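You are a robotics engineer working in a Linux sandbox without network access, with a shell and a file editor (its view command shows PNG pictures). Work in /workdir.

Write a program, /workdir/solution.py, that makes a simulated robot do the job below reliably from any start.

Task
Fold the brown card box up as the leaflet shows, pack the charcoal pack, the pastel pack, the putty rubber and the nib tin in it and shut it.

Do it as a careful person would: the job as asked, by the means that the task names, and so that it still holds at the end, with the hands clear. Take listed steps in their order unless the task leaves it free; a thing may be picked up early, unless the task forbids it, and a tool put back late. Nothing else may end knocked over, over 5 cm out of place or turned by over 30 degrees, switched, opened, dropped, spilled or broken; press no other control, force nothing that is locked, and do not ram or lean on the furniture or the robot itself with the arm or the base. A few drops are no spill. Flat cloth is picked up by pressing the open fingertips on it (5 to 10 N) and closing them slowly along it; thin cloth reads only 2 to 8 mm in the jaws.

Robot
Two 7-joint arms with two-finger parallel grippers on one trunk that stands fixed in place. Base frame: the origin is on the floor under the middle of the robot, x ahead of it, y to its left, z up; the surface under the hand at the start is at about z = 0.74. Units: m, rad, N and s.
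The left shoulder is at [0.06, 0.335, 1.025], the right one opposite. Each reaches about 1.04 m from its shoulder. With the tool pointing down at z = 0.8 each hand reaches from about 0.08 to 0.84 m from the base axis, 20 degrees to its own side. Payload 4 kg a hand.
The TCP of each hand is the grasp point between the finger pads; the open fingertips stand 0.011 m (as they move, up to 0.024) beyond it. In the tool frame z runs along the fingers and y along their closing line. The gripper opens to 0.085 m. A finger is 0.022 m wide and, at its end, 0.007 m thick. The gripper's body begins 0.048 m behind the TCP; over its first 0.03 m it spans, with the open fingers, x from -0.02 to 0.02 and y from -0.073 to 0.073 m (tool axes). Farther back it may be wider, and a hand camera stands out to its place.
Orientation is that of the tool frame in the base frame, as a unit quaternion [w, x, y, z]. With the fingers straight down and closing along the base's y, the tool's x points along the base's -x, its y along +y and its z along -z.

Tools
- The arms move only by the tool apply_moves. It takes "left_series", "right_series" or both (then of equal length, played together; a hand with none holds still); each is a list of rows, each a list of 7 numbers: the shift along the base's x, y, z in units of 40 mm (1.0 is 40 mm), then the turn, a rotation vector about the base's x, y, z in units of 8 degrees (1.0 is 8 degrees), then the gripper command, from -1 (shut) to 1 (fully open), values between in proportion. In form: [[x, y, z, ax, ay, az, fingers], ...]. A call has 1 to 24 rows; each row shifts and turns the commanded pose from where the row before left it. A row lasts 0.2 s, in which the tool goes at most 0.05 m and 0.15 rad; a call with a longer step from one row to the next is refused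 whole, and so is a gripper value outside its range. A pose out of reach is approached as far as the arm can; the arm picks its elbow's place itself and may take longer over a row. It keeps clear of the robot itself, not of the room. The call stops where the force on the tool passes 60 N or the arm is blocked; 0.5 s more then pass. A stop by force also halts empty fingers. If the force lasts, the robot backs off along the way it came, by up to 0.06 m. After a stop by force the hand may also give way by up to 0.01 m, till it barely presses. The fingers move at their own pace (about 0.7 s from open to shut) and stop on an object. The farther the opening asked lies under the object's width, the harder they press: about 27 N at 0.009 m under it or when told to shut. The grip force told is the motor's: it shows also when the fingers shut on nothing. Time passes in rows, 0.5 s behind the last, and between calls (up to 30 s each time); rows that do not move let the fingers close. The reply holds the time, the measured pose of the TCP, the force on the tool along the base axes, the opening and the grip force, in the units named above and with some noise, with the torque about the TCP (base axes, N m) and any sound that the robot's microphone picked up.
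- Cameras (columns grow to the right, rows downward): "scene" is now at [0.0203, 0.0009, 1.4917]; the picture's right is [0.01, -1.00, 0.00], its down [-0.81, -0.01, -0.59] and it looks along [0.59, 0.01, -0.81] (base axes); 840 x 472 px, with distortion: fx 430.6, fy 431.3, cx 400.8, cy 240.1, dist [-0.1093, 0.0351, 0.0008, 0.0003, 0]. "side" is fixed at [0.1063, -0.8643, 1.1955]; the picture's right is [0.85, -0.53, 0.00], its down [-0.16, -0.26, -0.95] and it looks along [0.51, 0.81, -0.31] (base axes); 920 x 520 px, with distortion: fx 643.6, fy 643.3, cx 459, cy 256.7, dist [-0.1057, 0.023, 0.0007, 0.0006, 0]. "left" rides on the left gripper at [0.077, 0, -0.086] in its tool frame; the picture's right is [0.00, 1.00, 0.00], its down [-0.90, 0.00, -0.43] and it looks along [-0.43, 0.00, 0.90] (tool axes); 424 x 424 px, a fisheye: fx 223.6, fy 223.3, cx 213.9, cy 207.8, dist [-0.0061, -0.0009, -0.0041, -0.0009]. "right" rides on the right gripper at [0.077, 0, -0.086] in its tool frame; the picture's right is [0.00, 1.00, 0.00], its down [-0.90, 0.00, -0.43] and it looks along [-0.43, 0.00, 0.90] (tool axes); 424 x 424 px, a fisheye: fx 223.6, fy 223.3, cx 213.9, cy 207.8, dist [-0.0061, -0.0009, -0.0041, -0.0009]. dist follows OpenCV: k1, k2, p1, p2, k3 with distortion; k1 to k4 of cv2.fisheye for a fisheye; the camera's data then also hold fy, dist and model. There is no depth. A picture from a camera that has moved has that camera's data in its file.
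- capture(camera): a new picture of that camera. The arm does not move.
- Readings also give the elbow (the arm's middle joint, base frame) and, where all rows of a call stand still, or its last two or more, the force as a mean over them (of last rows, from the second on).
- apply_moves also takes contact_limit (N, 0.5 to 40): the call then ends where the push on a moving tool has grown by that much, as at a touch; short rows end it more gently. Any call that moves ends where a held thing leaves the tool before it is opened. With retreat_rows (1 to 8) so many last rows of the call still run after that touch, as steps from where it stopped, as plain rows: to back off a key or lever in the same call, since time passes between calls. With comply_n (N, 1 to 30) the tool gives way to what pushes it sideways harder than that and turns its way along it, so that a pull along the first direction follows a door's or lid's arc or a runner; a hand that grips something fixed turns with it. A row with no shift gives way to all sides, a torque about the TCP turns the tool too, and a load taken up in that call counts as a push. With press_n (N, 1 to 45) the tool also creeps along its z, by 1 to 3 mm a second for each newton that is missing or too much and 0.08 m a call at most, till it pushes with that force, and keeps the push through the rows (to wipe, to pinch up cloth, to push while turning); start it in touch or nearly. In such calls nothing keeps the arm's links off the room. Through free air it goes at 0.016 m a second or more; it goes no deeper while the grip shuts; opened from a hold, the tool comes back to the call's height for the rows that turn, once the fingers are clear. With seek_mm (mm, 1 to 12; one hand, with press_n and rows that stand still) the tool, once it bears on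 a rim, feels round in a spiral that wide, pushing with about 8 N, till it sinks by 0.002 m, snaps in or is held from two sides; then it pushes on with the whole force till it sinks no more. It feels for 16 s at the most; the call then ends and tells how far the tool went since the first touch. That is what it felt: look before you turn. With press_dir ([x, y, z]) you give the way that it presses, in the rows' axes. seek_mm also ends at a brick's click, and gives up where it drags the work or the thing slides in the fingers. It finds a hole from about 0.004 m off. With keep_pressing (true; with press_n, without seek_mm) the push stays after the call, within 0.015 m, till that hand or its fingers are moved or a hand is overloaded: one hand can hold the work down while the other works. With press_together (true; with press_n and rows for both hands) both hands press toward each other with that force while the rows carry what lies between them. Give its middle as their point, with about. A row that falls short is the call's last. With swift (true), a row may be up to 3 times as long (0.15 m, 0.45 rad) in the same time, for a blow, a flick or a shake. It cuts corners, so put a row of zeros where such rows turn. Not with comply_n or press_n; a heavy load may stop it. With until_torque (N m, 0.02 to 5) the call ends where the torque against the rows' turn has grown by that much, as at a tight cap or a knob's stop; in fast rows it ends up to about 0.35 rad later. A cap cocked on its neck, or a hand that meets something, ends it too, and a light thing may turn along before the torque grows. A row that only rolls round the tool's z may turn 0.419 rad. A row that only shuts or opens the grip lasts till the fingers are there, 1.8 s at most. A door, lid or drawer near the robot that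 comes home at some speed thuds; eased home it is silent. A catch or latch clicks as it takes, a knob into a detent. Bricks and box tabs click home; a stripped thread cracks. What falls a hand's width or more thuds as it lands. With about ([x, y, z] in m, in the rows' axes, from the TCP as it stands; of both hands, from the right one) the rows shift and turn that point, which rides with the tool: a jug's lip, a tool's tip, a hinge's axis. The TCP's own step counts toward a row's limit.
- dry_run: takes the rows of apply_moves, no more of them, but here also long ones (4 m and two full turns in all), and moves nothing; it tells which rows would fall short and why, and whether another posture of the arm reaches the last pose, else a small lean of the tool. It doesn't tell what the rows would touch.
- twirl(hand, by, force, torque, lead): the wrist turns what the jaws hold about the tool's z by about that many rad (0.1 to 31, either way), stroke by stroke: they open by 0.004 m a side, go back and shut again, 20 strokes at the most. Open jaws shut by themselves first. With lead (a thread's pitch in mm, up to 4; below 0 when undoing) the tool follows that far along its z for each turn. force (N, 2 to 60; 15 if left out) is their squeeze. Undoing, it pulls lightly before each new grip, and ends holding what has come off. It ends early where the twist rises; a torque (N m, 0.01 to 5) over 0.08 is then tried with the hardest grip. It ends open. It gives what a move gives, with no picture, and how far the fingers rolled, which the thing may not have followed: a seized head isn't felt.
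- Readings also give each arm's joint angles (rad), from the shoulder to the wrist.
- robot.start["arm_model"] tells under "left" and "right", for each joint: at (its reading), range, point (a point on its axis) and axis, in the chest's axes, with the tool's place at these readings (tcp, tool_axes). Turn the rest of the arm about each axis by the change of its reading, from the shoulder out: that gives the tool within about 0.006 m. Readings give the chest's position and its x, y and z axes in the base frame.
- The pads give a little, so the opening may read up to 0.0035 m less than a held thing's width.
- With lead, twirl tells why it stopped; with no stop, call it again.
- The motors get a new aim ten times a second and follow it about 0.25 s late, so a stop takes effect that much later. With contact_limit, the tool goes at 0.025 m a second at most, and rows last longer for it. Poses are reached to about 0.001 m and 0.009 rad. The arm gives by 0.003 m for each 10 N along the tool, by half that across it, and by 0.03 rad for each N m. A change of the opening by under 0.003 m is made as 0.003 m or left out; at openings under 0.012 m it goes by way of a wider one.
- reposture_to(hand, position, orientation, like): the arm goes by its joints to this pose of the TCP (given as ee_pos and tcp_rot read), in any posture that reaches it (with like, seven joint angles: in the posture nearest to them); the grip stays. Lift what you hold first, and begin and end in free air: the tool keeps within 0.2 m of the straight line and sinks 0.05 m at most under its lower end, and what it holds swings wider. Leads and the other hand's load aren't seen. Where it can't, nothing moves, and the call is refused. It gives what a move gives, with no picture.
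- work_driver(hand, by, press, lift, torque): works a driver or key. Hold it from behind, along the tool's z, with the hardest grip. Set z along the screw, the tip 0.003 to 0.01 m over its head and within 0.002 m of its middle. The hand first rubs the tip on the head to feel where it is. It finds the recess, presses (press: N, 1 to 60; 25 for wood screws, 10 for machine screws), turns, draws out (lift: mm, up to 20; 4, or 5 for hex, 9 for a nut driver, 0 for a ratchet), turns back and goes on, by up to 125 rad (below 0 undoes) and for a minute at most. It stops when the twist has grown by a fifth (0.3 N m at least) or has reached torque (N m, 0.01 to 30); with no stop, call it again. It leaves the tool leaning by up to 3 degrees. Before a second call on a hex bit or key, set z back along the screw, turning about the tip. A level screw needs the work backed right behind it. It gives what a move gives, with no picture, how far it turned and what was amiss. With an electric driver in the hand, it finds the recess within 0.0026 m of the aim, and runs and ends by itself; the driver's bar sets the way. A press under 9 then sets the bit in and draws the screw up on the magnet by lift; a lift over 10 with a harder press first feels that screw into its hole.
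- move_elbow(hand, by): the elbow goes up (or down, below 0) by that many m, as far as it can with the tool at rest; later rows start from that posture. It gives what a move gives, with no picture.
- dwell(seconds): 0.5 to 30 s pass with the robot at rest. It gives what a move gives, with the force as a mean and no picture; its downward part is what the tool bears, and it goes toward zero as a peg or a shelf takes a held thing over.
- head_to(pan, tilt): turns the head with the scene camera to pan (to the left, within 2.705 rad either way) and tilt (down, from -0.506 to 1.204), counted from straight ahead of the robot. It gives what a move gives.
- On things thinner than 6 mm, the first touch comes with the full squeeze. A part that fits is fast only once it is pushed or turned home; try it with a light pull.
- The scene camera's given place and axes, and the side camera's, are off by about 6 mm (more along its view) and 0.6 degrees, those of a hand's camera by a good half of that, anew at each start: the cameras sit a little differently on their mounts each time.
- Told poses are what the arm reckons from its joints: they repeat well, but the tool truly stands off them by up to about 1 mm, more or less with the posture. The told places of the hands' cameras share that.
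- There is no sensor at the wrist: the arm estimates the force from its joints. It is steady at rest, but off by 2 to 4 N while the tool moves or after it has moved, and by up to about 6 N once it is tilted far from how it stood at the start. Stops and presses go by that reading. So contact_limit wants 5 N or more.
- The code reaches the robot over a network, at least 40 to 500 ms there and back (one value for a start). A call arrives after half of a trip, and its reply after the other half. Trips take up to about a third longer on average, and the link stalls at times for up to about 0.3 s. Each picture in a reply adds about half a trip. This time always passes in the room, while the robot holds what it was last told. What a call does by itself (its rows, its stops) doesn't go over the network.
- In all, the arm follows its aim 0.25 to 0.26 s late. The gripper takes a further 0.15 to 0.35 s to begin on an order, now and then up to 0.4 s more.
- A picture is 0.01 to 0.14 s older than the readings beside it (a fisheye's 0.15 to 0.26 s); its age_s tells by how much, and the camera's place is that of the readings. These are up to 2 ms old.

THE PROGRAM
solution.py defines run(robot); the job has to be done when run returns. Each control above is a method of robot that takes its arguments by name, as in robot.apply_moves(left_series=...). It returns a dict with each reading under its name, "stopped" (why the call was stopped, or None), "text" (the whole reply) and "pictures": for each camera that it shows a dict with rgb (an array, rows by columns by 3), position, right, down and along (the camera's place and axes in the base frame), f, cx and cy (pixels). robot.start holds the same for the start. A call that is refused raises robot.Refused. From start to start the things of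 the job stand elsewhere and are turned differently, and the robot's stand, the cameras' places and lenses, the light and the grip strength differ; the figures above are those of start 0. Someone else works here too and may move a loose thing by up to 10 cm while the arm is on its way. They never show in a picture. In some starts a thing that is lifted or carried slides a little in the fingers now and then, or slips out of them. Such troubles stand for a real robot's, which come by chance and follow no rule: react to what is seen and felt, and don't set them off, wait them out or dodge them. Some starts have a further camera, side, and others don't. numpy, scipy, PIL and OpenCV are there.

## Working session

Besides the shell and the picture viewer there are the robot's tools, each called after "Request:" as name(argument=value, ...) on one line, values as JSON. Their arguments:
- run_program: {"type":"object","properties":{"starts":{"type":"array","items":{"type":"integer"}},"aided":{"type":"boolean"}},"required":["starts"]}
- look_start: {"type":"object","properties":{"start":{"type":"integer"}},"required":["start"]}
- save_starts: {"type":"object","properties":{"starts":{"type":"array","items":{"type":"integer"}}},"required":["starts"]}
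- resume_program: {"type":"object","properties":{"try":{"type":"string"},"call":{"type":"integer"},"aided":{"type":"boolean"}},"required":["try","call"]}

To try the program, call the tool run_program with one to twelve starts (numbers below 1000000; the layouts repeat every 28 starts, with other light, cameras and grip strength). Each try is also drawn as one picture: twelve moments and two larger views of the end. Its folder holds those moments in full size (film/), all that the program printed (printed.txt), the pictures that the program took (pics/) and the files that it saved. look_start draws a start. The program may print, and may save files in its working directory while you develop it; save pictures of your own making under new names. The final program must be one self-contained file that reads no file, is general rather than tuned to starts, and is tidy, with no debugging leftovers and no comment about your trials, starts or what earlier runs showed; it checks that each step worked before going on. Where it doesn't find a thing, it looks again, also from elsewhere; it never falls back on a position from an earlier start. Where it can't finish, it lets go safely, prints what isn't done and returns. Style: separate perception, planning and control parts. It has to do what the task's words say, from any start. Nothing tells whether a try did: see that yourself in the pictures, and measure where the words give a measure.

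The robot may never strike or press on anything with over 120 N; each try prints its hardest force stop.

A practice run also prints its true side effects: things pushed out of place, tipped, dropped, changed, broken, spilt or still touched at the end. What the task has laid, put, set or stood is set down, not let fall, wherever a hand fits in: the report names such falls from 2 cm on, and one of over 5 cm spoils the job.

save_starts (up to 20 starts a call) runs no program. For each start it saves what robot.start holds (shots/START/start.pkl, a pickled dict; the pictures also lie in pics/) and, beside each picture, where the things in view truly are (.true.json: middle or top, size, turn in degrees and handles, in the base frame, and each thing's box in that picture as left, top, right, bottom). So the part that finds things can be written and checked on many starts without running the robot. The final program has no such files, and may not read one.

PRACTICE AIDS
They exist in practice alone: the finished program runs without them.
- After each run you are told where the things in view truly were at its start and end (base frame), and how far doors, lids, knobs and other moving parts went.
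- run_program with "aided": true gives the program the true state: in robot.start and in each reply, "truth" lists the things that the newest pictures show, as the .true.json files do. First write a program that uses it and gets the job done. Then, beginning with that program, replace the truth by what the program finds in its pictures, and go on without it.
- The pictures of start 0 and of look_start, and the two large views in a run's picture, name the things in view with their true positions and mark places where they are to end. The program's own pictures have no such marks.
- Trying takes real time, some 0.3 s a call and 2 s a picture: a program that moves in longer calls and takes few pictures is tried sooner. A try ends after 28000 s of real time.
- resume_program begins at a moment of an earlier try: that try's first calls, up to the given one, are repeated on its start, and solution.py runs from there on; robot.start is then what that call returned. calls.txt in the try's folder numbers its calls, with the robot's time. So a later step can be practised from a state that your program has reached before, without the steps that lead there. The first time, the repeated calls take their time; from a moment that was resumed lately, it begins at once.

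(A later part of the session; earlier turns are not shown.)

```bash
cd /workdir && cat src/4_control.py src/5_job.py src/dev.py build.py
```

```text
# ---------------------------------------------------------------------------
# Control
# ---------------------------------------------------------------------------

PARKING = {"left": np.array([400.0, 410, 250]), "right": np.array([390.0, -340, 250])}


class Arms:
    """Plays routines on the two arms and keeps track of their commanded poses."""

    def __init__(self, robot):
        self.robot = robot
        self.reading = dict(robot.start)
        self.kinematics = {hand: Kinematics(robot.start, hand) for hand in HANDS}
        self.rest = {hand: self.kinematics[hand].posture([Aim(PARKING[hand], turning((0, 180, 0)), 0)])[0]
                     for hand in HANDS}
        self.aim = {hand: self.measured(hand) for hand in HANDS}
        self.parked = set()
        self.pressing = set()
        self.heard = ""

    def measured(self, hand):
        rot = Rotation.from_quat(np.roll(self.reading[f"{hand}_tcp_rot"], -1)).as_matrix()
        return Aim(np.array(self.reading[f"{hand}_ee_pos"]) * 1000 - TABLE, rot,
                   min(self.reading[f"{hand}_width"] * 1000, FULL_WIDTH))

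    def force(self, hand):
        return np.array(self.reading[f"{hand}_contact_force"])

    def call(self, control, **arguments):
        try:
            reply = getattr(self.robot, control)(**arguments)
        except self.robot.Refused as refusal:
            raise Trouble(f"{control} was refused: {refusal}") from refusal
        self.reading.update(reply)
        self.heard += str(reply.get("heard") or "")
        return reply

    def resync(self, hand):
        self.aim[hand] = self.measured(hand)._replace(width=self.aim[hand].width)

    def rows_toward(self, targets, step):
        """Rows that take the hands to their targets together."""
        legs = {}
        for hand, target in targets.items():
            now = self.aim[hand]
            legs[hand] = (target.pos - now.pos, Rotation.from_matrix(target.rot @ now.rot.T).as_rotvec(),
                          target.width - now.width)
        count = max(max(np.linalg.norm(shift) / step, np.linalg.norm(turn) / min(0.13, 0.005 * step + 0.02),
                        abs(opening) / 10) for shift, turn, opening in legs.values())
        count = max(1, int(np.ceil(count - 1e-6)))
        return {hand: [[*(shift / count / 40), *(np.degrees(turn) / count / 8),
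                        (self.aim[hand].width + opening * row / count) / FULL_WIDTH * 2 - 1]
                       for row in range(1, count + 1)]
                for hand, (shift, turn, opening) in legs.items()}

    def move(self, ways, step=45, still=0, **options):
        """Take the hands through their aims; a grip that ends by itself only interrupts this."""
        rows, waypoint = {hand: [] for hand in ways}, []
        for index, targets in enumerate(zip(*ways.values())):
            for hand, leg in self.rows_toward(dict(zip(ways, targets)), step).items():
                rows[hand] += leg
            waypoint += [index] * len(leg)
            self.aim.update(zip(ways, targets))
        for hand in ways:
            rows[hand] += [[0] * 6 + rows[hand][-1][6:]] * still
        waypoint += waypoint[-1:] * still
        self.parked -= set(ways)
        self.pressing -= set(ways)
        for first in range(0, len(waypoint), 24):
            series = {f"{hand}_series": np.array(rows[hand][first:first + 24], float).round(6).tolist()
                      for hand in ways}
            stopped = self.call("apply_moves", **series, **options)["stopped"]
            if not stopped:
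                continue
            for hand in ways:
                self.resync(hand)
            if "held thing" not in stopped or options:
                raise Trouble(stopped)
            row = int("".join(filter(str.isdigit, stopped.split("row")[1].split()[0])))
            done = waypoint[min(first + row, len(waypoint)) - 1]
            return self.move({hand: aims[done:] for hand, aims in ways.items()}, step, still)

    def press(self, hand, force):
        self.move({hand: [self.aim[hand]]}, still=4, press_n=force, press_dir=[0, 0, -1],
                  keep_pressing=True, comply_n=2)
        self.resync(hand)
        self.pressing.add(hand)
        if self.force(hand)[2] < force / 2:
            raise Trouble(f"the {hand} hand found nothing to press on")

    def parking_aim(self, hand, roll, width):
        joints = np.r_[self.rest[hand][:6], roll]
        return Aim(PARKING[hand], self.kinematics[hand].forward(joints)[1], width), joints

    def overhead(self, hand, target):
        """The target raised to the parking height, or as high as the arm reaches there."""
        wrist = target.pos - target.rot[:, 2] * WRIST_BEHIND_TCP - SHOULDER[hand]
        room = np.sqrt(max((REACH[1] - 15) ** 2 - wrist[:2] @ wrist[:2], 0)) - wrist[2]
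        return target.moved(UP * max(0, min(room, PARKING[hand][2] - 30 - target.pos[2])))

    def park(self, *hands):
        """Take the hands straight up and then out of the way."""
        for hand in hands:
            if hand not in self.parked:
                roll = self.reading[f"{hand}_joint angles"][6]
                parking, _ = self.parking_aim(hand, np.clip(roll, -2.6, 2.6), self.aim[hand].width)
                self.move({hand: [self.overhead(hand, self.aim[hand]), parking]})
                self.parked.add(hand)

    def fly(self, hand, aims):
        """Go by the parking place to the first aim, in a posture that suits all of them."""
        self.park(hand)
        posture, _ = self.kinematics[hand].posture(aims)
        parking, joints = self.parking_aim(hand, posture[6], self.aim[hand].width)
        self.call("reposture_to", hand=hand, position=((parking.pos + TABLE) / 1000).tolist(),
                  orientation=np.roll(Rotation.from_matrix(parking.rot).as_quat(), 1).tolist(),
                  like=joints.tolist())
        self.aim[hand] = parking
        self.move({hand: [self.overhead(hand, aims[0]), aims[0]]}, still=1)

    def check(self, hand, limit):
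        """The hand must have arrived, without being pushed harder than the limit."""
        force = np.linalg.norm(self.force(hand))
        miss = np.linalg.norm(self.measured(hand).pos - self.aim[hand].pos)
        if force > limit or miss > 6 + force:
            self.resync(hand)
            raise Trouble(f"the {hand} hand is {miss:.0f} mm off its aim and feels {force:.0f} N")

    def play(self, stroke, later=()):
        """Play a stroke given in the table frame; a flight picks a posture that suits the later ones."""
        hand = next(iter(stroke.ways))
        if stroke.press:
            return self.press(hand, stroke.press)
        if stroke.fly:
            self.fly(hand, aims_of([stroke, *later], hand))
        else:
            self.move(stroke.ways, stroke.step, stroke.still)
        for hand in stroke.ways:
            self.check(hand, stroke.limit)
        if stroke.pause:
            self.call("dwell", seconds=stroke.pause)

    def balls(self, camera):
        """Balls that cover what this camera may see of the robot."""
        balls = [finger_balls(self.measured(hand)) if hand == camera else
                 arm_balls(hand, self.measured(hand), np.array(self.reading[f"{hand}_elbow"]) * 1000 - TABLE)
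                 for hand in HANDS]
        return np.vstack(balls) + (0, 0, 0, 5)

    def let_go(self):
        """Open what is pinched and park, the pressing hand last."""
        for hand in sorted(HANDS, key=lambda hand: hand in self.pressing):
            if hand not in self.parked:
                width = self.measured(hand).width
                if width > self.aim[hand].width + 1.5:
                    self.move({hand: [self.aim[hand]._replace(width=min(width + 20, FULL_WIDTH))]}, still=2)
                self.park(hand)




class Eyes:
    """Takes the pictures and keeps the cameras' corrections."""

    def __init__(self, arms):
        self.arms = arms
        self.mounts = {camera: np.zeros(6) for camera in ("scene", *HANDS)}
        self.greys = {}

    def picture(self, camera):
        shot = self.arms.call("capture", camera=camera)["pictures"][camera]
        picture = Picture(camera, shot, self.arms.balls(camera), self.mounts[camera])
        if camera not in self.greys:
            self.greys[camera] = table_colour(picture)
        picture.balance(self.greys[camera])
        return picture

    def view(self, hand, spot, camera=180):
        """A picture from a hand camera above the spot."""
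        self.arms.park(OTHER[hand])
        self.arms.fly(hand, [viewing(hand, spot, camera)])
        return self.picture(hand)

    def overview(self):
        self.arms.park(*HANDS)
        return self.picture("scene")

    def survey(self):
        """Find the flat blank, and calibrate all cameras on it."""
        self.arms.park(*HANDS)
        self.arms.call("head_to", pan=0.15, tilt=0.95)
        for _ in range(3):
            first = self.overview()
            box = search_box(first, Box(Place(500, 200, 0), FLAT))
            middle = box.place.to_table((0, 50, 0))
            pictures = [first] + [self.view(hand, middle, camera) for hand in HANDS
                                  for camera in (180, 90 * SIGN[hand], 0)]
            pictures.append(self.overview())
            box, match = fit_box(pictures, box, calibrate=True, reaches=(14, 10, 6, 4, 3, 2, 2))
            if match > 0.6:
                self.mounts = {picture.camera: picture.mount for picture in pictures}
                return box, Site(pictures[-1], box)
        raise Trouble("the flat box was not found")

    def look(self, box, hinges):
        """Find the box anew with the hands out of the way, and measure these hinges."""
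        scene = self.overview()
        faces = box.faces()
        spot = box.place.to_table(np.mean([faces[PANELS[name].parent].mean(0) for name in hinges or ["back wall"]], 0))
        pictures = [scene, self.view("left", spot)]
        box, match = fit_box(pictures, box, hinges)
        return box, Site(scene, box)

    def glance(self, hand, box):
        """Where the box is now, seen from a hand that hovers over it."""
        return fit_box([self.picture("scene"), self.picture(hand)], box)[0]

    def find(self, name, box):
        raise Trouble("no")
# ---------------------------------------------------------------------------
# The job
# ---------------------------------------------------------------------------

ATTEMPTS = 4


class Job:
    """The leaflet's steps in their order; each is checked, and repeated until it holds."""

    def __init__(self, robot):
        self.arms = Arms(robot)
        self.eyes = Eyes(self.arms)
        self.box = self.site = None

    def look(self, *hinges):
        self.box, self.site = self.eyes.look(self.box, hinges)

    def angle(self, hinge):
        return self.box.angles[hinge]

    def work(self, routine):
        """Play a routine on the box; each hand checks the box's place before it goes down."""
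        for index in range(len(routine)):
            stroke, *later = placed(routine[index:], self.box.place)
            self.arms.play(stroke, later)
            if stroke.fly:
                planned, self.box = self.box, self.eyes.glance(next(iter(stroke.ways)), self.box)
                if apart(planned.place, self.box.place) > 15:
                    raise Trouble("the box has moved")

    def achieve(self, goal, done, action, *hinges):
        for _ in range(ATTEMPTS):
            if done():
                return
            try:
                action()
            except Trouble as trouble:
                print(f"Trying to {goal}: {trouble}.")
            self.arms.let_go()
            self.look(*hinges)
        if not done():
            raise Trouble(f"could not {goal}")

    def slide(self, grip, goal, first=None):
        routine = (first or pinching(grip)) + sliding(grip, slide_path(self.site, self.box, goal))
        self.work(routine)
        self.box = self.box._replace(place=goal)

    def make_room(self, grips, routine, usual, turns):
        """Slide the box to where the routine has room."""
        goal = best_place(self.site, self.box, routine, usual, turns)

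        def slide():
            path = slide_path(self.site, self.box, goal)
            self.slide(min(grips, key=lambda grip: self.arms.kinematics["left"].posture(
                [grip(22, 0).at(place) for place in path])[1]), goal)

        self.achieve("slide the box", lambda: apart(self.box.place, goal) < 12, slide)

    def raise_side(self, side, hand, hold, options):
        name = f"{side} side"

        def crease():
            self.work(hold + creasing(hand, name, 150, start=self.angle(name), **options))
            self.box = self.box.folded({name: 85})

        self.achieve(f"raise the {name}", lambda: self.angle(name) > 75, crease, name)

    def raise_sides(self):
        first, *stance = side_stances(self.site, self.box, HANDS)[0]
        self.raise_side(first, *stance)
        routine = [stroke for side in HANDS for stroke in
                   side_hold(side, 32) + creasing(side, f"{side} side", 150, -SIGN[side]) + ear_folding(side, (1, -1))]
        self.make_room([side_grip(first, camera) for camera in (-1, 1)], routine,
                       Place(455, 205, -90), (0, -10, 10, 20))
        second = OTHER[first]
        self.raise_side(second, second, side_hold(second, 32), dict(camera=-SIGN[second]))

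    def fold_ears(self):
        for side in HANDS:
            ears = {1: f"{side} back ear", -1: f"{side} front ear"}

            def open_ends():
                return [end for end, name in ears.items() if self.angle(name) < 84]

            def fold():
                self.work(side_hold(side, 15) + ear_folding(side, open_ends()))
                self.box = self.box.folded(dict.fromkeys(ears.values(), 93))

            self.achieve(f"fold the {side} ears in", lambda: not open_ends(), fold, f"{side} side", *ears.values())

    def lock_front(self):
        routine = front_hold() + front_curling() + front_folding() + tab_pressing()
        self.make_room([side_grip(side, camera) for side in HANDS for camera in (-1, 1)], routine,
                       Place(420, 250, -20), (0, 20, -20, -40, -55, -70))

        def fold():
            self.work(routine)
            self.box = self.box.folded({"front wall": 90, "wall top": 79, "inner wall": 101})

        self.arms.heard = ""
        self.achieve("lock the front wall", lambda: self.arms.heard.count("click") >= 2, fold, "front wall")

    def fold_back_wall(self):
        tipping = back_hold() + tray_tipping()
        creases = [stroke for name, top in LID_CREASES.items() for stroke in lid_creasing(name, top)]
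        self.make_room([front_grip()], tipping + creases, Place(400, 210, -90), (0, -10, 10, 20))

        def tip():
            self.work(tipping)
            self.box = self.box.folded({"back wall": 48})._replace(tipped=True)

        self.achieve("fold the back wall", lambda: self.angle("back wall") > 25, tip, "back wall")

    def fold_lid_flaps(self):
        for name, least in (("lid flap", 55), ("left lid wing", 87), ("right lid wing", 87)):
            def crease():
                self.work(lid_creasing(name, LID_CREASES[name], self.angle(name)))
                self.box = self.box.folded({name: 0.59 * LID_CREASES[name]})

            self.achieve(f"fold the {name} in", lambda: self.angle(name) > least, crease, name)

    def right_tray(self):
        upright = self.box._replace(tipped=False)
        routine = shutting(self.angle("back wall")) + lid_pressing()
        goal = best_place(self.site, upright, routine, Place(410, 180, 0), (0, -10, 10))

        def set_upright():
            path = slide_path(self.site, upright._replace(place=self.box.place), goal)
            self.work(righting(self.angle("back wall")) + sliding(front_grip(), path))
            self.box = upright._replace(place=goal)

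        self.achieve("set the tray upright", lambda: not self.box.tipped, set_upright, "back wall")

    def pack(self):
        for name, good in GOODS.items():
            place, foot = self.eyes.find(name, self.box)
            routine = picking(good, place, foot) + placed(setting_down(good, good.width - 6), self.box.place)
            for index, stroke in enumerate(routine):
                self.arms.play(stroke, routine[index + 1:])
                if index in (0, 6):
                    self.eyes.picture("right")
            self.arms.let_go()
        self.look("back wall")

    def shut(self):
        def close():
            self.work(shutting(self.angle("back wall")))
            self.box = self.box.folded({"back wall": 90, "lid": 84, "lid flap": 92})
            self.arms.park(*HANDS)
            self.work(lid_pressing())
            self.box = self.box.folded({"lid": 90})

        self.achieve("shut the lid", lambda: self.angle("lid") > 86, close, "back wall", "lid")

    def steps(self):
        return [self.raise_sides, self.fold_ears, self.lock_front, self.fold_back_wall,
                self.fold_lid_flaps, self.right_tray, self.pack, self.shut]

    def do(self):
        self.box, self.site = self.eyes.survey()
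        for step in self.steps():
            step()


def run(robot):
    job = Job(robot)
    try:
        job.do()
    except Trouble as trouble:
        print(f"Not done: {trouble}.")
    job.arms.let_go()
# ---- practice overlay -------------------------------------------------------
import pickle, time
np.set_printoptions(suppress=True, precision=1, linewidth=200)
DEV = dict(truth=True, first=None, last=None, verbose=True)
TH, FRESH, LOG, SHOWN = {}, set(), [], {}
PRE = "brown card box "


def log(*a):
    LOG.append(" ".join(str(x) for x in a))


def short(n):
    return "LID" if n == "lid" else "".join(w[0] for w in n.split()).upper()


def true_box(prior=None):
    angles = dict(prior.angles if prior else FLAT)
    for n in angles:
        if PRE + n in TH:
            angles[n] = TH[PRE + n]["now"]
    b = TH["brown card box"]
    tipped = b["centre"][2] > 0.750 and angles["back wall"] > 5
    names = ["lid", "lid flap", "back wall"] + ([] if tipped else ["left side", "right side", "front wall"])
    box = Box(Place(0, 0, 0), angles, tipped)
    fr = box.frames()
    own = [fr[PANELS[n].parent] @ np.r_[PANELS[n].hinge, 1.4, 1] for n in names if PRE + n in FRESH]
    tab = [TH[PRE + n]["pivot"] for n in names if PRE + n in FRESH]
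    own.append(fr["floor"] @ np.r_[0, 0, 1.4, 1]); tab.append(b["centre"])
    own, tab = np.array(own)[:, :2], np.array(tab)[:, :2] * 1000
    if len(own) < 3:
        return box._replace(place=prior.place if prior else Place(*tab[-1], b["yaw"]))
    p, q = (own - own.mean(0)) @ (1, 1j), (tab - tab.mean(0)) @ (1, 1j)
    turn = np.sum(q * p.conj()); turn /= abs(turn)
    o = tab.mean(0) @ (1, 1j) - turn * (own.mean(0) @ (1, 1j))
    return box._replace(place=Place(o.real, o.imag, np.degrees(np.angle(turn))))


def changes():
    out = []
    for n in FLAT:
        if PRE + n in FRESH and abs(TH[PRE + n]["now"] - SHOWN.get(n, 0)) > 1.5:
            SHOWN[n] = TH[PRE + n]["now"]
            out.append(f"{short(n)}={SHOWN[n]:.0f}")
    return " ".join(out)


_call, _play = Arms.call, Arms.play
COUNT = [0]


def call(self, control, **a):
    r = _call(self, control, **a)
    COUNT[0] += 1
    if r.get("truth"):
        TH.update({t["name"]: t for t in r["truth"]})
        FRESH.clear(); FRESH.update(t["name"] for t in r["truth"])
    if r.get("stopped") or r.get("heard"):
        log("   !", COUNT[0], r.get("stopped") or "", r.get("heard") or "")
    return r


def play(self, stroke, later=()):
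    try:
        _play(self, stroke, later)
    finally:
        pl = JOB[0].box.place
        log("  ", COUNT[0], "fly" if stroke.fly else "press" if stroke.press else "", *[
            f"{h[0]} {pl.to_own(m.pos + m.rot[:, 2] * finger_length(m.width))} w{m.width:.0f} F{self.force(h) @ pl.rotation()}"
            for h in stroke.ways for m in [self.measured(h)]], changes(),
            np.array(self.reading[next(iter(stroke.ways)) + "_joint angles"]) if stroke.fly else "")


Arms.call, Arms.play = call, play
_Eyes, JOB = Eyes, []


class Eyes(_Eyes):
    taken = []
    records = []

    def picture(self, camera):
        p = super().picture(camera)
        self.taken.append(dict(camera=camera, call=COUNT[0], balls=p.robot_balls, mount=p.mount, grey=self.greys[camera],
                               shot={**p.shot, "rgb": cv2.imencode(".png", p.shot["rgb"])[1]},
                               truth=true_box(JOB[0].box)[:] if TH else None, things={n: TH[n] for n in (*GOODS, "goods board") if n in TH}))
        if TH:
            self.taken[-1]["truth"] = (tuple(self.taken[-1]["truth"][0]), *self.taken[-1]["truth"][1:])
        return p

    def note(self, kind, prior, got, **more):
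        self.records.append(dict(kind=kind, pictures=list(self.taken), prior=prior and (tuple(prior.place), prior.angles, prior.tipped), **more))
        shots = [t["truth"] for t in self.taken if t["camera"] == "scene"]
        self.taken.clear()
        if got is None:
            return None
        if not TH:
            log(kind, COUNT[0], np.array(got.place), {short(n): round(got.angles[n]) for n in more.get("hinges", ())})
            return got
        t = Box(Place(*shots[-1][0]), *shots[-1][1:])
        log(kind, COUNT[0], np.array(t.place), "tipped" * t.tipped, "err", np.array(got.place) - t.place,
            {short(n): (round(t.angles[n]), round(got.angles[n])) for n in more.get("hinges", ())}, changes())
        return t if DEV["truth"] else got

    def survey(self):
        box, site = super().survey()
        log("mounts", *self.mounts.values())
        return self.note("survey", None, box), site

    def look(self, box, hinges):
        got, site = super().look(box, hinges)
        got = self.note("look", box, got, hinges=hinges)
        if DEV["truth"]:
            site = Site(self.scene, got)
        return got, site

    def overview(self):
        self.scene = super().overview()
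        return self.scene

    def glance(self, hand, box):
        return self.note("glance", box, super().glance(hand, box))

    def find(self, name, box):
        self.note("carry", box, None)
        self.overview()
        t = TH[name]
        place = Place(t["centre"][0] * 1000, t["centre"][1] * 1000, wrap(t["yaw"], 180))
        self.view("right", np.array(place))
        self.note("find", box, None, name=name)
        return place, t["foot_top_z"][0] * 1000 - 740


_achieve = Job.achieve


def achieve(self, goal, *a):
    log("==", goal, COUNT[0])
    return _achieve(self, goal, *a)


Job.achieve = achieve


def run(robot):
    TH.update({t["name"]: t for t in robot.start.get("truth") or []}); FRESH.update(TH)
    job = Job(robot); JOB.append(job)
    t0 = time.time()
    try:
        if DEV["first"]:
            state = pickle.loads(bytes.fromhex(DEV["state"]))
            job.eyes.mounts, job.eyes.greys = state["mounts"], state["greys"]
            job.box = Box(Place(*state["box"][0]), *state["box"][1:])
            for h in HANDS:
                job.arms.aim[h] = job.arms.aim[h]._replace(width=state["widths"][h])
            job.look()
        else:
            job.box, job.site = job.eyes.survey()
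        names = [s.__name__ for s in job.steps()]
        for step in job.steps()[names.index(DEV["first"] or names[0]):names.index(DEV["last"] or names[-1]) + 1]:
            log("#", step.__name__, COUNT[0])
            pickle.dump(dict(call=COUNT[0], mounts=job.eyes.mounts, greys=job.eyes.greys, box=(tuple(job.box.place), *job.box[1:]),
                             widths={h: job.arms.aim[h].width for h in HANDS}), open(f"state_{step.__name__}.pkl", "wb"))
            step()
        print("DONE", COUNT[0], round(time.time() - t0))
    except Trouble as trouble:
        print(f"Not done: {trouble}.")
    finally:
        try:
            job.arms.let_go()
        finally:
            open("log.txt", "w").write("\n".join(LOG) + "\n")
            pickle.dump(Eyes.records, open("records.pkl", "wb"))
"""python3 build.py [dev|lib] [from=RUN:step] [last=step] [real] [extra.py]"""
import sys,glob
args=sys.argv[1:]; opt=dict(a.split('=') for a in args if '=' in a)
parts=[open(f).read().rstrip('\n')+'\n' for f in sorted(glob.glob('/workdir/src/[0-9]_*.py'))]
if 'dev' in args:
    parts.append(open('/workdir/src/dev.py').read())
    if 'from' in opt:
        run,step=opt['from'].split(':'); raw=open(glob.glob(f'/workdir/runs/{run}*/state_{step}.pkl')[0],'rb').read()
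        import pickle; print('call',pickle.loads(raw)['call'])
        parts.append(f'DEV.update(first="{step}",state="{raw.hex()}")\n')
    if 'last' in opt: parts.append(f'DEV.update(last="{opt["last"]}")\n')
    if 'real' in args: parts.append('DEV.update(truth=False)\n')
parts+=[open(f).read() for f in args if f.endswith('.py')]
open('/workdir/lib.py' if 'lib' in args else '/workdir/solution.py','w').write('\n\n'.join(parts))
```

```bash
cd /workdir && cat src/2_perception.py; cat mont.py
```

```text
# ---------------------------------------------------------------------------
# Perception: pictures and the table
# ---------------------------------------------------------------------------

class Picture:
    """A camera picture. `mount` corrects the camera's told pose: a shift and a turn in its own axes."""

    def __init__(self, camera, shot, robot_balls, mount):
        self.camera = camera
        self.shot = shot
        self.robot_balls = robot_balls
        self.mount = mount
        self.rgb = shot["rgb"].astype(np.float32)
        self.balance(np.ones(3))

    def balance(self, grey):
        """Scale the colours so that the table is grey; card is then what is warm."""
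        self.rgb = self.rgb * (np.mean(grey) / grey).astype(np.float32)
        self.warmth = self.rgb[..., 0] - self.rgb[..., 2]

    def pose(self, mount=None):
        mount = self.mount if mount is None else mount
        axes = np.array([self.shot[axis] for axis in ("right", "down", "along")])
        axes = turning(mount[3:]) @ Rotation.from_matrix(axes).as_matrix()
        return np.array(self.shot["position"]) * 1000 - TABLE + mount[:3] @ axes, axes

    def project(self, points):
        origin, axes = self.pose()
        x, y, z = np.moveaxis((points - origin) @ axes.T, -1, 0)
        k = self.shot["dist"]
        if self.shot["model"] == "fisheye":
            radius = np.hypot(x, y) + 1e-9
            angle = np.arctan2(radius, z)
            scale = angle * np.polyval([*k[::-1], 1], angle ** 2) / radius
            u, v = x * scale, y * scale
        else:
            x, y = x / np.maximum(z, 1), y / np.maximum(z, 1)
            square = x * x + y * y
            scale = np.polyval([k[4], k[1], k[0], 1], square)
            u = x * scale + 2 * k[2] * x * y + k[3] * (square + 2 * x * x)
            v = y * scale + 2 * k[3] * x * y + k[2] * (square + 2 * y * y)
        return np.stack([self.shot["f"] * u + self.shot["cx"], self.shot["fy"] * v + self.shot["cy"]], -1)

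    def sample(self, image, points):
        """The image's values at a two-dimensional array of points in space."""
        return cv2.remap(image, self.project(points).astype(np.float32), None, cv2.INTER_CUBIC,
                         borderMode=cv2.BORDER_REPLICATE)

    def shows(self, points):
        """Whether the points are in the picture and not behind the robot."""
        pixels = self.project(points)
        shown = ((pixels > 4) & (pixels < np.array(self.rgb.shape[1::-1]) - 5)).all(-1)
        origin = self.pose()[0]
        rays = points - origin
        lengths = np.linalg.norm(rays, axis=-1)
        for *centre, radius in self.robot_balls:
            offset = centre - origin
            along = np.clip(rays @ offset / lengths, 0, lengths)
            shown &= offset @ offset - 2 * along * (rays @ offset) / lengths + along ** 2 > radius ** 2
        return shown


CELL = 4.0
GRID = np.stack([*np.mgrid[60:1000:CELL, -560:720:CELL], np.zeros((235, 320))], -1)


def cells(points):
    return (points[..., :2] - GRID[0, 0, :2]) / CELL


def table_colour(picture):
    """The commonest dull colour in the middle of the table."""
    points = GRID[65:165, 60:270]
    colours = picture.sample(picture.rgb, points)[picture.shows(points)]
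    colours = colours[(colours.min(1) > 50) & (colours.max(1) < 245)]
    saturation = 1 - colours.min(1) / colours.max(1)
    return np.median(colours[saturation < np.percentile(saturation, 20) + 0.08], axis=0)


def card_mask(rgb):
    red, green, blue = np.moveaxis(rgb + 1, -1, 0)
    return (red > 1.3 * blue) & (red < 3 * blue) & (red > 1.1 * green) & (green > 1.08 * blue) & (red > 45)


def shadow_of(box, origin):
    """The cells of the table that the box hides from a camera at `origin`."""
    mask = np.zeros(GRID.shape[:2], np.uint8)
    for face in box.faces().values():
        corners = box.place.to_table(face)
        corners = origin + (corners - origin) * origin[2] / (origin[2] - corners[:, 2:])
        cv2.fillPoly(mask, [np.round(cells(corners)[:, ::-1] * 16).astype(np.int32)], 1, shift=4)
    return mask > 0


def spread(mask, distance):
    return ndimage.distance_transform_edt(~mask) * CELL <= distance


def hulls(mask, least):
    """The convex hulls of the mask's patches that have at least so many cells."""
    filled = np.zeros(mask.shape, np.uint8)
    for contour in cv2.findContours(mask.astype(np.uint8), cv2.RETR_EXTERNAL, cv2.CHAIN_APPROX_SIMPLE)[0]:
        if cv2.contourArea(contour) >= least:
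            cv2.fillConvexPoly(filled, cv2.convexHull(contour), 1)
    return filled > 0


class Site:
    """What else stands on the table: low things, tall white ones and the front edge."""

    HEIGHTS = (35, 280)

    def __init__(self, picture, box):
        rgb = np.maximum(picture.sample(picture.rgb, GRID), 1)
        hidden = ~picture.shows(GRID)
        under_box = spread(shadow_of(box, picture.pose()[0]), 12)
        slope = np.max([ndimage.gaussian_gradient_magnitude(np.log(rgb[..., c]), 1) for c in range(3)], 0)
        dull = ndimage.gaussian_filter(1 - rgb.min(-1) / rgb.max(-1), 1) < 0.2
        patches, _ = ndimage.label(ndimage.binary_opening((slope < 0.035) & dull & ~hidden))
        beside_box = patches[spread(under_box, 12) & (patches > 0)]
        table = np.isin(patches, np.flatnonzero(np.bincount(beside_box) > 15))
        table &= np.isin(patches, np.flatnonzero(np.bincount(patches.ravel()) > 1500))
        self.front = np.percentile(GRID[np.argmax(table[:, 70:270], axis=0), 0, 0], 25) - 6
        taken = ~(spread(table, 6) | under_box | hidden) & (GRID[..., 0] > self.front + 12)
        taken = ndimage.binary_opening(taken, iterations=2)
        white = taken & dull & (rgb.mean(-1) > 1.2 * np.median(rgb[table]))
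        tall = spread(hulls(spread(ndimage.binary_opening(white, np.ones((3, 3))), 8), 600), 4) & taken
        self.distances = [(ndimage.distance_transform_edt(~mask) - ndimage.distance_transform_edt(mask)) * CELL
                          if mask.any() else np.full(mask.shape, 1e3) for mask in (taken, tall)]

    def clearance(self, points):
        """How far the points are from those things; below zero inside them."""
        index = np.moveaxis(cells(points), -1, 0)
        gaps = []
        for distances, height in zip(self.distances, self.HEIGHTS):
            beside = ndimage.map_coordinates(distances, index, order=1, mode="nearest")
            above = points[..., 2] - height
            gaps.append(np.where((beside > 0) & (above > 0), np.hypot(beside, above), np.maximum(beside, above)))
        return np.minimum(*gaps)


# ---------------------------------------------------------------------------
# Perception: the box
# ---------------------------------------------------------------------------

def search_box(picture, box):
    """The place where the box's outline best matches the card-coloured part of the table."""
    evidence = np.where(card_mask(picture.sample(picture.rgb, GRID)), 1.0, -1.0) * picture.shows(GRID)
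    evidence = evidence.astype(np.float32)
    origin = picture.pose()[0]
    place = box.place
    for yaws in (np.arange(-180, 180, 5.0), np.arange(-6, 7, 1.5)):
        matches = []
        anchor = np.round(cells(np.array(place))).astype(int)
        x, y = GRID[tuple(anchor)][:2]
        for yaw in place.yaw + yaws:
            inside = shadow_of(box._replace(place=Place(x, y, yaw)), origin)
            template = inside - 1.0 * (ndimage.binary_dilation(inside, iterations=4) & ~inside)
            rows, columns = ndimage.find_objects((template != 0).astype(int))[0]
            scores = cv2.filter2D(evidence, -1, template[rows, columns].astype(np.float32),
                                  anchor=(int(anchor[1] - columns.start), int(anchor[0] - rows.start)),
                                  borderType=cv2.BORDER_CONSTANT)
            best = np.unravel_index(scores.argmax(), scores.shape)
            matches.append((scores[best], Place(*GRID[best][:2], wrap(yaw))))
        place = max(matches)[1]
    return box._replace(place=place)


def edge_samples():
    """Points along every panel's edges: its index, the point, and the directions along and out."""
    samples = []
    for index, panel in enumerate(PANELS.values()):
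        for start, end in zip(panel.outline, np.roll(panel.outline, -1, 0)):
            count = int(np.linalg.norm(end - start) / 6)
            along = unit(end - start)
            out = np.array([along[1], -along[0]])
            out *= np.sign(out @ (start - panel.outline.mean(0)))
            samples += [(index, (*point, CARD / 2), (*along, 0), (*out, 0))
                        for point in np.linspace(start, end, count + 1)[1:-1]]
    return [np.array(column) for column in zip(*samples)]


EDGE_PANEL, EDGE_POINT, EDGE_ALONG, EDGE_OUT = edge_samples()


def panel_frames(box):
    """For each panel, the rotation and shift from the flat blank to the table frame."""
    frames = np.array(list(box.frames().values()))
    return box.place.rotation() @ frames[:, :3, :3], box.place.to_table(frames[:, :3, 3])


def on_panels(frames, panels, vectors, shifted=True):
    rotations, shifts = frames
    return np.einsum("nij,nj->ni", rotations[panels], vectors) + shifts[panels] * shifted


def card_on_rays(frames, origin, points, margin):
    """For each panel and point, how far before the point the ray from the camera meets that panel."""
    lengths = np.linalg.norm(points - origin, axis=1)
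    before = np.full((len(PANELS), len(points)), -np.inf)
    for index, (panel, rotation, shift) in enumerate(zip(PANELS.values(), *frames)):
        eye, rays = (origin - shift) @ rotation, (points - origin) @ rotation
        share = (CARD / 2 - eye[2]) / (rays[:, 2] + 1e-9)
        spots = eye[:2] + share[:, None] * rays[:, :2]
        sides = unit(np.roll(panel.outline, -1, 0) - panel.outline)[:, ::-1] * (1, -1)
        sides *= np.sign(np.sum(sides * (panel.outline - panel.outline.mean(0)), 1))[:, None]
        inside = (spots @ sides.T - np.sum(sides * panel.outline, 1) < margin).all(1) & (share > 0)
        before[index, inside] = ((1 - share) * lengths)[inside]
    return before


class Edges:
    """The box's edges that a picture should show, and how the picture changes across them."""

    def __init__(self, picture, box, chosen=slice(None)):
        frames = panel_frames(box)
        origin = picture.pose()[0]
        panels, local = EDGE_PANEL[chosen], EDGE_POINT[chosen]
        along = on_panels(frames, panels, EDGE_ALONG[chosen], False)
        across = unit(np.cross(along, on_panels(frames, panels, local) - origin))
        across *= np.sign(np.sum(across * on_panels(frames, panels, EDGE_OUT[chosen], False), 1))[:, None]
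        local = local + UP * np.sign(np.sum(across * frames[0][panels, :, 2], 1))[:, None] * CARD / 2
        points = on_panels(frames, panels, local)
        pixel = np.linalg.norm(points - origin, axis=1) / picture.shot["f"]
        covering = card_on_rays(frames, origin, points, 1)
        covering[panels, np.arange(len(panels))] = -np.inf
        beyond = card_on_rays(frames, origin, points + across * (2.5 * pixel)[:, None], 1).max(0)
        seen = (covering.max(0) < 3) & picture.shows(points)
        self.picture = picture
        self.outer = (beyond == -np.inf)[seen]
        self.panels, self.local, self.points = panels[seen], local[seen], points[seen]
        self.along, self.across, self.pixel = along[seen], across[seen], pixel[seen]

    def profiles(self, image, offsets):
        """The image across each edge, at offsets in pixels, averaged a little along the edge."""
        steps = (self.across * self.pixel[:, None])[:, None] * offsets[:, None]
        return np.mean([self.picture.sample(image, (self.points + self.along * shift)[:, None] + steps)
                        for shift in (-2, 0, 2)], axis=0)

    def measure(self, reach):
        """How many pixels farther out each outer edge lies, and whether it was found."""
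        offsets = np.arange(-reach - 2, reach + 2.1, 0.5)
        warmth = self.profiles(self.picture.warmth, offsets)
        drop = -ndimage.gaussian_filter1d(warmth, 1.6, order=1, mode="nearest") * 2
        best = np.argmax(drop[:, 4:-4] * np.exp(-0.3 * (offsets[4:-4] / reach) ** 2), axis=1) + 4
        left, peak, right = (drop[np.arange(len(best)), best + step] for step in (-1, 0, 1))
        found = self.outer & (peak > 6) & (peak >= left) & (peak >= right)
        return offsets[best] + 0.25 * (left - right) / np.minimum(left - 2 * peak + right, -1e-6), found


def fit_box(pictures, box, hinges=(), calibrate=False, reaches=(6, 4, 3, 2, 2)):
    """Move the box, these hinges and perhaps the camera mounts until the outlines match the pictures.

    Returns the box and the share of its outline that was found where it should be.
    """
    cameras = sorted({picture.camera for picture in pictures}) if calibrate else []
    mounts = {picture.camera: picture.mount for picture in pictures}
    expected = np.r_[box.place, [box.angles[name] for name in hinges], np.zeros(6 * len(cameras))]
    doubt = np.r_[50, 50, 20, [8] * len(hinges), [4, 4, 4, 0.4, 0.4, 0.4] * len(cameras)]
    state = expected.copy()

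    def unpack(values):
        trial = box._replace(place=Place(*values[:3])).folded(dict(zip(hinges, values[3:])))
        return trial, {**mounts, **dict(zip(cameras, values[3 + len(hinges):].reshape(-1, 6)))}

    def misfit(values, sightings):
        trial, trial_mounts = unpack(values)
        frames = panel_frames(trial)
        parts = []
        for picture, panels, local, normals in sightings:
            origin, axes = picture.pose(trial_mounts[picture.camera])
            parts.append(np.sum((on_panels(frames, panels, local) - origin) @ axes.T * normals, 1))
        return np.concatenate(parts)

    for reach in reaches:
        sightings, wanted = [], 0
        for picture in pictures:
            edges = Edges(picture, unpack(state)[0])
            if not edges.outer.any():
                continue
            offset, found = edges.measure(reach)
            origin, axes = picture.pose()
            spots = edges.points + edges.across * (offset * edges.pixel)[:, None]
            normals = unit(np.cross(edges.along, spots - origin)) @ axes.T / edges.pixel[:, None]
            sightings.append((picture, edges.panels[found], edges.local[found], normals[found]))
            wanted += edges.outer.sum()
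        if wanted < 30:
            return box, 0.0
        errors = misfit(state, sightings)
        slopes = np.column_stack([(misfit(state + nudge, sightings) - errors) / 0.01
                                  for nudge in np.eye(len(state)) * 0.01])
        change = np.zeros(len(state))
        for _ in range(8):
            weights = 1 / (1 + ((errors + slopes @ change) / (reach / 4)) ** 2)
            change = np.linalg.solve(slopes.T * weights @ slopes + np.diag(doubt ** -2.0),
                                     (expected - state) / doubt ** 2 - slopes.T * weights @ errors)
        state += change
        for picture in pictures:
            picture.mount = unpack(state)[1][picture.camera]
    return unpack(state)[0], np.sum(np.abs(errors + slopes @ change) < 1) / wanted
import sys,glob,cv2,numpy as np,os
def mont(files,out='pics/m.png',h=480,cols=3):
    ims=[cv2.imread(f) if isinstance(f,str) else f for f in files]
    ims=[cv2.resize(i,(int(i.shape[1]*h/i.shape[0]),h),interpolation=cv2.INTER_CUBIC) for i in ims]
    for i,f in zip(ims,files):
        if isinstance(f,str): cv2.putText(i,os.path.basename(f)[:-4],(3,14),0,0.5,(0,0,255),1)
    rows=[np.hstack(ims[i:i+cols]) for i in range(0,len(ims),cols)]
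    W=max(r.shape[1] for r in rows)
    cv2.imwrite(out,np.vstack([np.pad(r,((0,0),(0,W-r.shape[1]),(0,0))) for r in rows]))
if __name__=='__main__':
    run=sorted(glob.glob('runs/*'))[-1] if sys.argv[1]=='-' else glob.glob('runs/'+sys.argv[1]+'*')[0]
    fs=[f for f in sorted(glob.glob(run+'/pics/*.png')) if not os.path.basename(f).startswith('000')]
    print([os.path.basename(f)[:-4] for f in fs])
    sel=eval('np.array(fs)[np.s_[%s]]'%sys.argv[2]) if len(sys.argv)>2 else fs
    mont([str(x) for x in sel],h=int(sys.argv[4]) if len(sys.argv)>4 else 480,cols=int(sys.argv[3]) if len(sys.argv)>3 else 3)
```

```bash
cd /workdir; grep -A32 "lock the front" runs/032_start9/log.txt | head -40; echo; cat runs/033_start9/log.txt | tail -30; cat src/3_planning.py | sed -n 205,222p
```

```text
== lock the front wall 182
   185 fly l [ -0.4  34.3 109.8] w50 F[-0.9  1.3  1.5]  [-1.   0.7 -1.2  2.2  0.4  0.7 -2. ]
glance 187 [370.4 251.2  -0.2]  err [ 0.3 -1.5 -0.4] {} 
   188  l [-0.7 34.9 11.8] w50 F[-0.9  1.2  0.7]  
   189 press l [ 0.5 34.7  6.4] w53 F[-2.6  0.7 33.4]  
   191 fly r [   0.2 -156.   113.5] w61 F[-1.2 -0.4 -0.2]  [ 0.3  0.9 -1.1  1.6  0.9  1.1  1.5]
glance 193 [370.4 251.2  -0.2]  err [ 0.7  2.3 -0.4] {} 
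   194  r [  -0.4 -156.4   13.7] w61 F[-0.   1.3  0.2]  
   195  r [   0.7 -143.     4.7] w64 F[ -2.9 -14.8  10. ]  
   196  r [   0.4 -108.3   49.5] w61 F[-1.5 -4.4  5.5] WT=14 IW=64 
   197  r [  -0.4 -173.    48.6] w61 F[-0.5  0.9  0. ] WT=3 IW=30 
   198  r [   0.2 -201.    39.8] w0 F[-0.9  1.6 -1.6]  
   199  r [  -0.7 -196.9    5.7] w0 F[-0.5  1.6 -2.2]  
   200  r [ -0.2 -60.8  73.4] w0 F[ 0.3 -1.3  2.1] FW=83 WT=11 IW=52 
   201  r [  0.6 -43.9  60. ] w0 F[-2.9 -9.7 12.2] FW=91 WT=17 IW=69 
   202  r [  0.2 -63.7  58. ] w40 F[0.4 1.1 4. ] FW=88 IW=83 
   203  r [ -0.5 -61.9  34.4] w34 F[-0.6  0.3  2.4] WT=15 IW=114 LFE=92 RFE=92 
   204  r [ -0.8 -62.8  25.4] w28 F[-1.1  0.2  3.7] FW=90 IW=128 LFE=90 RFE=90 
   205  r [ -1.  -64.5  23.7] w24 F[-3. -2. 10.] WT=20 
   206  r [ -0.8 -67.5  19.7] w19 F[-3.3 -1.3 11.9] WT=35 IW=126 
   207  r [ -0.8 -71.4  16.1] w11 F[-3.9 -3.5 13.1] WT=52 IW=124 
   209  r [ -0.7 -72.3  14.9] w9 F[-3.1 -1.8 11. ] WT=59 IW=120 RS=88 
   210  r [ -0.2 -72.7   8.6] w24 F[-2.2  1.7 -0.1] WT=51 IW=118 
   211  r [ -0.3 -74.3  74.8] w24 F[-1.6 -0.3 -0.5] FW=52 WT=31 IW=72 RS=86 
   212  r [ -0.4 -73.6  74.8] w0 F[-0.4 -0.3  0.1]  
   213  r [ -0.3 -71.9  50.3] w0 F[-1.8 -1.1 13.8] FW=50 WT=35 IW=88 LS=90 RS=90 
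   214  r [ -0.8 -73.8  75. ] w0 F[-0.4  0.9 -0.2] WT=31 IW=72 LS=87 RS=86 
   ! 217 stopped in row 3 (left hand): the held thing left the tool; the commanded pose is now the measured one 
look 222 [370.8 252.2   0.1]  err [ 0.2  2.3 -0.6] {'FW': (50, 90)} 
   225 fly l [ -0.1  35.  109.5] w50 F[-0.5  1.1  1.1]  [-1.   0.7 -1.2  2.2  0.4  0.7 -2. ]
glance 227 [370.8 252.    0. ]  err [ 0.1  0.1 -0.6] {} 
   228  l [-0.5 34.3 11.8] w50 F[-1.7  1.5  0.5]  
   229 press l [ 0.4 35.   6.3] w53 F[-2.1  2.1 35.2]  

   12  l [-0.5 34.2 11.8] w50 F[-1.5  1.5  0.3]  
   13 press l [ 0.4 35.7  6.5] w53 F[-2.2  1.6 33.5]  
   15 fly r [  -0.2 -156.1  114.1] w61 F[-1.9 -0.1  0.1]  [ 0.3  0.9 -1.2  1.6  0.9  1.1  1.5]
glance 17 [370.6 251.2  -0.2]  err [ 0.4  2.2 -0.4] {} 
   18  r [  -0.1 -156.2   13.7] w61 F[-0.7  0.6 -0.2]  
   19  r [   0.7 -142.8    5. ] w64 F[ -2.6 -13.9   9.9]  
   20  r [   0.6 -109.    49.6] w62 F[-1.2 -5.   6.7] WT=16 IW=62 
   21  r [  -0.  -173.4   48.7] w61 F[-0.5  1.9  0.5] WT=4 IW=28 
   22  r [   0.4 -201.    40.3] w0 F[-1.   2.5 -0.7]  
   23  r [  -0.1 -197.5    6.6] w0 F[ 0.3  2.1 -1.5]  
   24  r [ -0.5 -61.7  74. ] w0 F[ 0.  -0.5  3.5] FW=84 WT=12 IW=48 
   25  r [  0.8 -44.6  59.5] w0 F[-2.  -8.8 10.3] FW=91 WT=19 IW=66 
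   26  r [  0.3 -63.6  58.2] w40 F[0.9 0.8 4.1] IW=79 
   27  r [ -0.6 -62.1  34.8] w36 F[-0.9  0.2  3. ] WT=17 IW=111 
   28  r [ -0.8 -63.7  25.7] w28 F[-1.   0.8  3.4] IW=126 LFE=90 RFE=90 
   29  r [ -0.8 -65.1  23.9] w24 F[-2.8 -0.3  7.5] WT=22 
   30  r [ -0.5 -67.5  22.4] w19 F[-2.5  1.3  9.1] WT=31 
   31  r [ -1.  -70.6  19.2] w13 F[-1.6  1.8  6.8] WT=46 
   32  r [ -0.7 -72.4  17.5] w9 F[-1.4  4.5  8.9] WT=58 IW=121 
   33  r [ -0.4 -72.2  16.8] w9 F[-2.2  2.3 14. ] WT=60 IW=120 RS=88 
   34  r [ -0.4 -72.6  13.4] w9 F[-2.   2.4 14.7]  
   35  r [ -0.4 -72.4   9.6] w9 F[-2.1  2.6 14.9]  
   36  r [  0.2 -72.3   5.5] w9 F[-2.5  2.1 15.4]  
   37  r [  0.2 -72.6   3.7] w9 F[-2.   0.8 19.2]  
   38  r [  0.1 -72.7   3.7] w9 F[ 0.8  5.5 -1.3]  
   39  r [ -0.3 -73.2   8.6] w24 F[-0.2  2.6  0.5] WT=52 IW=117 
   40  r [ -0.  -73.8  75.5] w24 F[-0.1 -0.2  0.3] FW=52 WT=34 IW=73 RS=86 
   41  r [ -0.5 -73.3  75.2] w0 F[-0.6 -0.4  0.4]  
   42  r [ -0.7 -72.1  50.2] w0 F[-1.9 -2.9 13.7] WT=37 IW=86 LS=90 RS=90 
   43  r [ -0.7 -74.6  75.6] w0 F[-0.8 -0.7 -0.9] FW=50 WT=34 IW=73 LS=87 RS=86 
def front_grip(tilt=0.0):
    """The same astride the front wall, with the tray tipped by `tilt`."""
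    pivot = np.array([0, HALF_DEPTH, CARD / 2])
    tip = turning((-tilt, 0, 0))

    def grip(z, width):
        level = aim((0, -73.2, z), width, (1, 0), (-0.6 * tilt, 0))
        return Aim(pivot + tip @ (level.pos - pivot), tip @ level.rot, width)

    return grip


def pinching(grip):
    return [Stroke({"left": [grip(110, 50)]}, fly=True),
            Stroke({"left": [grip(22, 50)]}, step=20),
            Stroke({"left": [grip(22, 0)]}, still=3)]
```

```bash
cd /workdir && cat runs/034_start9/log.txt | tail -26; grep -A28 "lock the front" runs/031_start15/log.txt | head -30
```

```text
glance 17 [370.4 251.2  -0.2]  err [ 0.6  2.1 -0.4] {} 
   18  r [   0.2 -155.9   14.7] w61 F[-0.9  0.3 -0.4]  
   19  r [   1.2 -142.7    4.8] w64 F[ -1.4 -14.7   8.3]  
   20  r [   1.  -108.1   49.7] w62 F[-0.9 -4.6  5.7] WT=14 IW=64 
   21  r [   0.3 -172.5   48.3] w61 F[-0.3  0.7 -0.5] WT=3 IW=29 
   22  r [  -0.1 -200.9   40.2] w0 F[ 0.5  1.9 -0.4]  
   23  r [  -0.2 -196.2    6. ] w0 F[ 0.4  1.2 -1.5]  
   24  r [  0.6 -83.9  66.1] w0 F[ 1.  -2.8  4.4] FW=70 WT=14 IW=56 
   25  r [  0.6 -74.2  65.7] w0 F[ 0.5 -1.7  5.4] FW=78 
   26  r [  0.2 -65.9  64.4] w0 F[ 0.2 -0.8  5. ] FW=86 
   27  r [  0.2 -59.4  60.8] w0 F[ 1.7 -3.2  6.3] FW=91 WT=16 IW=60 
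   28  r [ -0.6 -51.1  57.5] w0 F[-0.2 -3.5  5.1] WT=22 IW=66 LFE=97 RFE=98 
   29  r [ -0.7 -43.4  55.2] w0 F[-0.6 -2.3  4.7] IW=71 
   30  r [  0.2 -40.7  55.4] w0 F[-3.3 -9.6 10.6]  
   31  r [ -0.9 -63.7  57.6] w40 F[0.1 0.8 2.6] FW=81 WT=19 IW=85 LFE=94 RFE=95 
   32  r [ -0.5 -62.2  34.3] w35 F[-0.1  0.1  3.4] FW=88 IW=111 LFE=91 RFE=91 
   33  r [ -0.8 -62.7  25.9] w28 F[-1.9 -1.   3. ] FW=90 IW=123 
   34  r [ -0.7 -65.   22.5] w24 F[-3.1 -1.2  7.5] WT=23 IW=127 
   35  r [ -0.7 -67.5  19.3] w19 F[-2.1 -0.7 10.4] WT=34 
   36  r [ -0.7 -71.2  15.8] w12 F[-1.9 -1.6 10.5] WT=50 IW=124 
   38  r [ -0.8 -72.5  14.5] w9 F[-2.8 -1.6 10.2] WT=59 IW=120 RS=88 
   39  r [ -0.8 -72.8   8.7] w24 F[-2.9  2.5  0.5] WT=52 IW=118 LFE=90 
   40  r [ -0.6 -73.9  75.6] w24 F[-0.3 -0.9 -0.7] FW=52 WT=31 IW=72 RS=86 RFE=89 
   41  r [ -0.3 -73.9  75.4] w0 F[-0.3 -0.6 -0.3]  
   42  r [ -0.8 -71.6  50.4] w0 F[-2.9 -1.7 15.1] FW=50 WT=35 IW=88 LS=90 RS=90 RFE=91 
   43  r [ -0.2 -73.5  75.1] w0 F[ 0.5 -0.3 -0.6] WT=31 IW=72 LS=87 RS=86 
== lock the front wall 299
   302 fly l [ -0.2  34.5 110.1] w50 F[ 0.2  0.8 -0.8]  [-0.9  0.8 -1.2  2.   0.5  0.8 -2. ]
glance 304 [420.8 240.6  -0.2]  err [-0.1 -0.7 -0.3] {} 
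   305  l [ 0.3 34.9 11.8] w50 F[-0.4 -0.1  0.1]  
   306 press l [ 0.7 34.7  6.5] w52 F[-2.9 -0.8 34.9]  
   308 fly r [  -0.7 -155.6  114.6] w61 F[ 0.2  1.1 -0.1]  [ 0.2  1.  -1.1  1.5  0.9  1.2  1.7]
glance 310 [420.8 240.6  -0.2]  err [-0.7  0.7 -0.4] {} 
   311  r [   0.5 -155.3   14.3] w61 F[ 0.3  1.2 -0.5]  
   312  r [   1.2 -143.8    3.6] w63 F[ -1.8 -16.3   7.6]  
   313  r [   1.1 -107.8   49. ] w61 F[ 0.7 -4.   5.4] WT=13 IW=68 
   314  r [  -0.3 -172.2   48.5] w60 F[ 0.8  1.8 -0.1] WT=2 IW=31 
   315  r [  -0.8 -200.4   40.1] w0 F[ 1.   0.9 -1.2]  
   316  r [  -0.7 -196.     6.2] w0 F[ 1.   0.4 -0.9]  
   317  r [ -1.  -61.1  73.7] w0 F[ 0.7 -2.6  2.7] FW=83 WT=9 IW=53 
   318  r [  1.1 -44.3  61. ] w0 F[ -3.1 -11.3  14.1] FW=91 WT=14 IW=68 LFE=95 
   319  r [  0.7 -63.1  58.1] w40 F[0.8 1.1 2.4] IW=81 
   320  r [ -0.9 -63.8   8.9] w40 F[-0.2  4.   2.8] WT=11 IW=126 LFE=90 RFE=90 
   321  r [ -2.  -70.1   3.2] w26 F[ 2.3 15.  -3.4] WT=26 IW=128 
   ! 325 stopped in row 3 (left hand): the held thing left the tool; the commanded pose is now the measured one 
look 330 [420.7 237.7  -0.7]  err [-0.2  1.8 -0.3] {'FW': (51, 0)} FW=51 WT=14 IW=72
   333 fly l [ -0.2  34.9 110.1] w50 F[-0.2  0.4  1.4]  [-0.9  0.8 -1.2  2.   0.5  0.8 -2. ]
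glance 335 [420.8 237.8  -0.7]  err [ 0.  -0.7 -0.2] {} 
   336  l [-0.9 34.7 11.7] w50 F[ 0.3  0.2 -0.1]  
   337 press l [-0.4 34.9  6.6] w53 F[-2.9  2.  35.4]  
   339 fly r [   0.1 -155.8  114.2] w61 F[ 0.8  0.5 -0.8]  [ 0.2  1.  -1.1  1.5  0.9  1.1  1.7]
glance 341 [421.2 237.8  -0.7]  err [-1.2 -0.8 -0.4] {} 
   342  r [   0.1 -155.1   13.7] w61 F[-0.3  0.3  0.4]  
   343  r [   1.9 -133.1    8.5] w61 F[-1.7 -5.3 10.1] FW=72 IW=74 
   344  r [   0.6 -106.8   47.2] w61 F[ 1.2 -2.5 -0.9] FW=91 IW=72 LFE=91 
```

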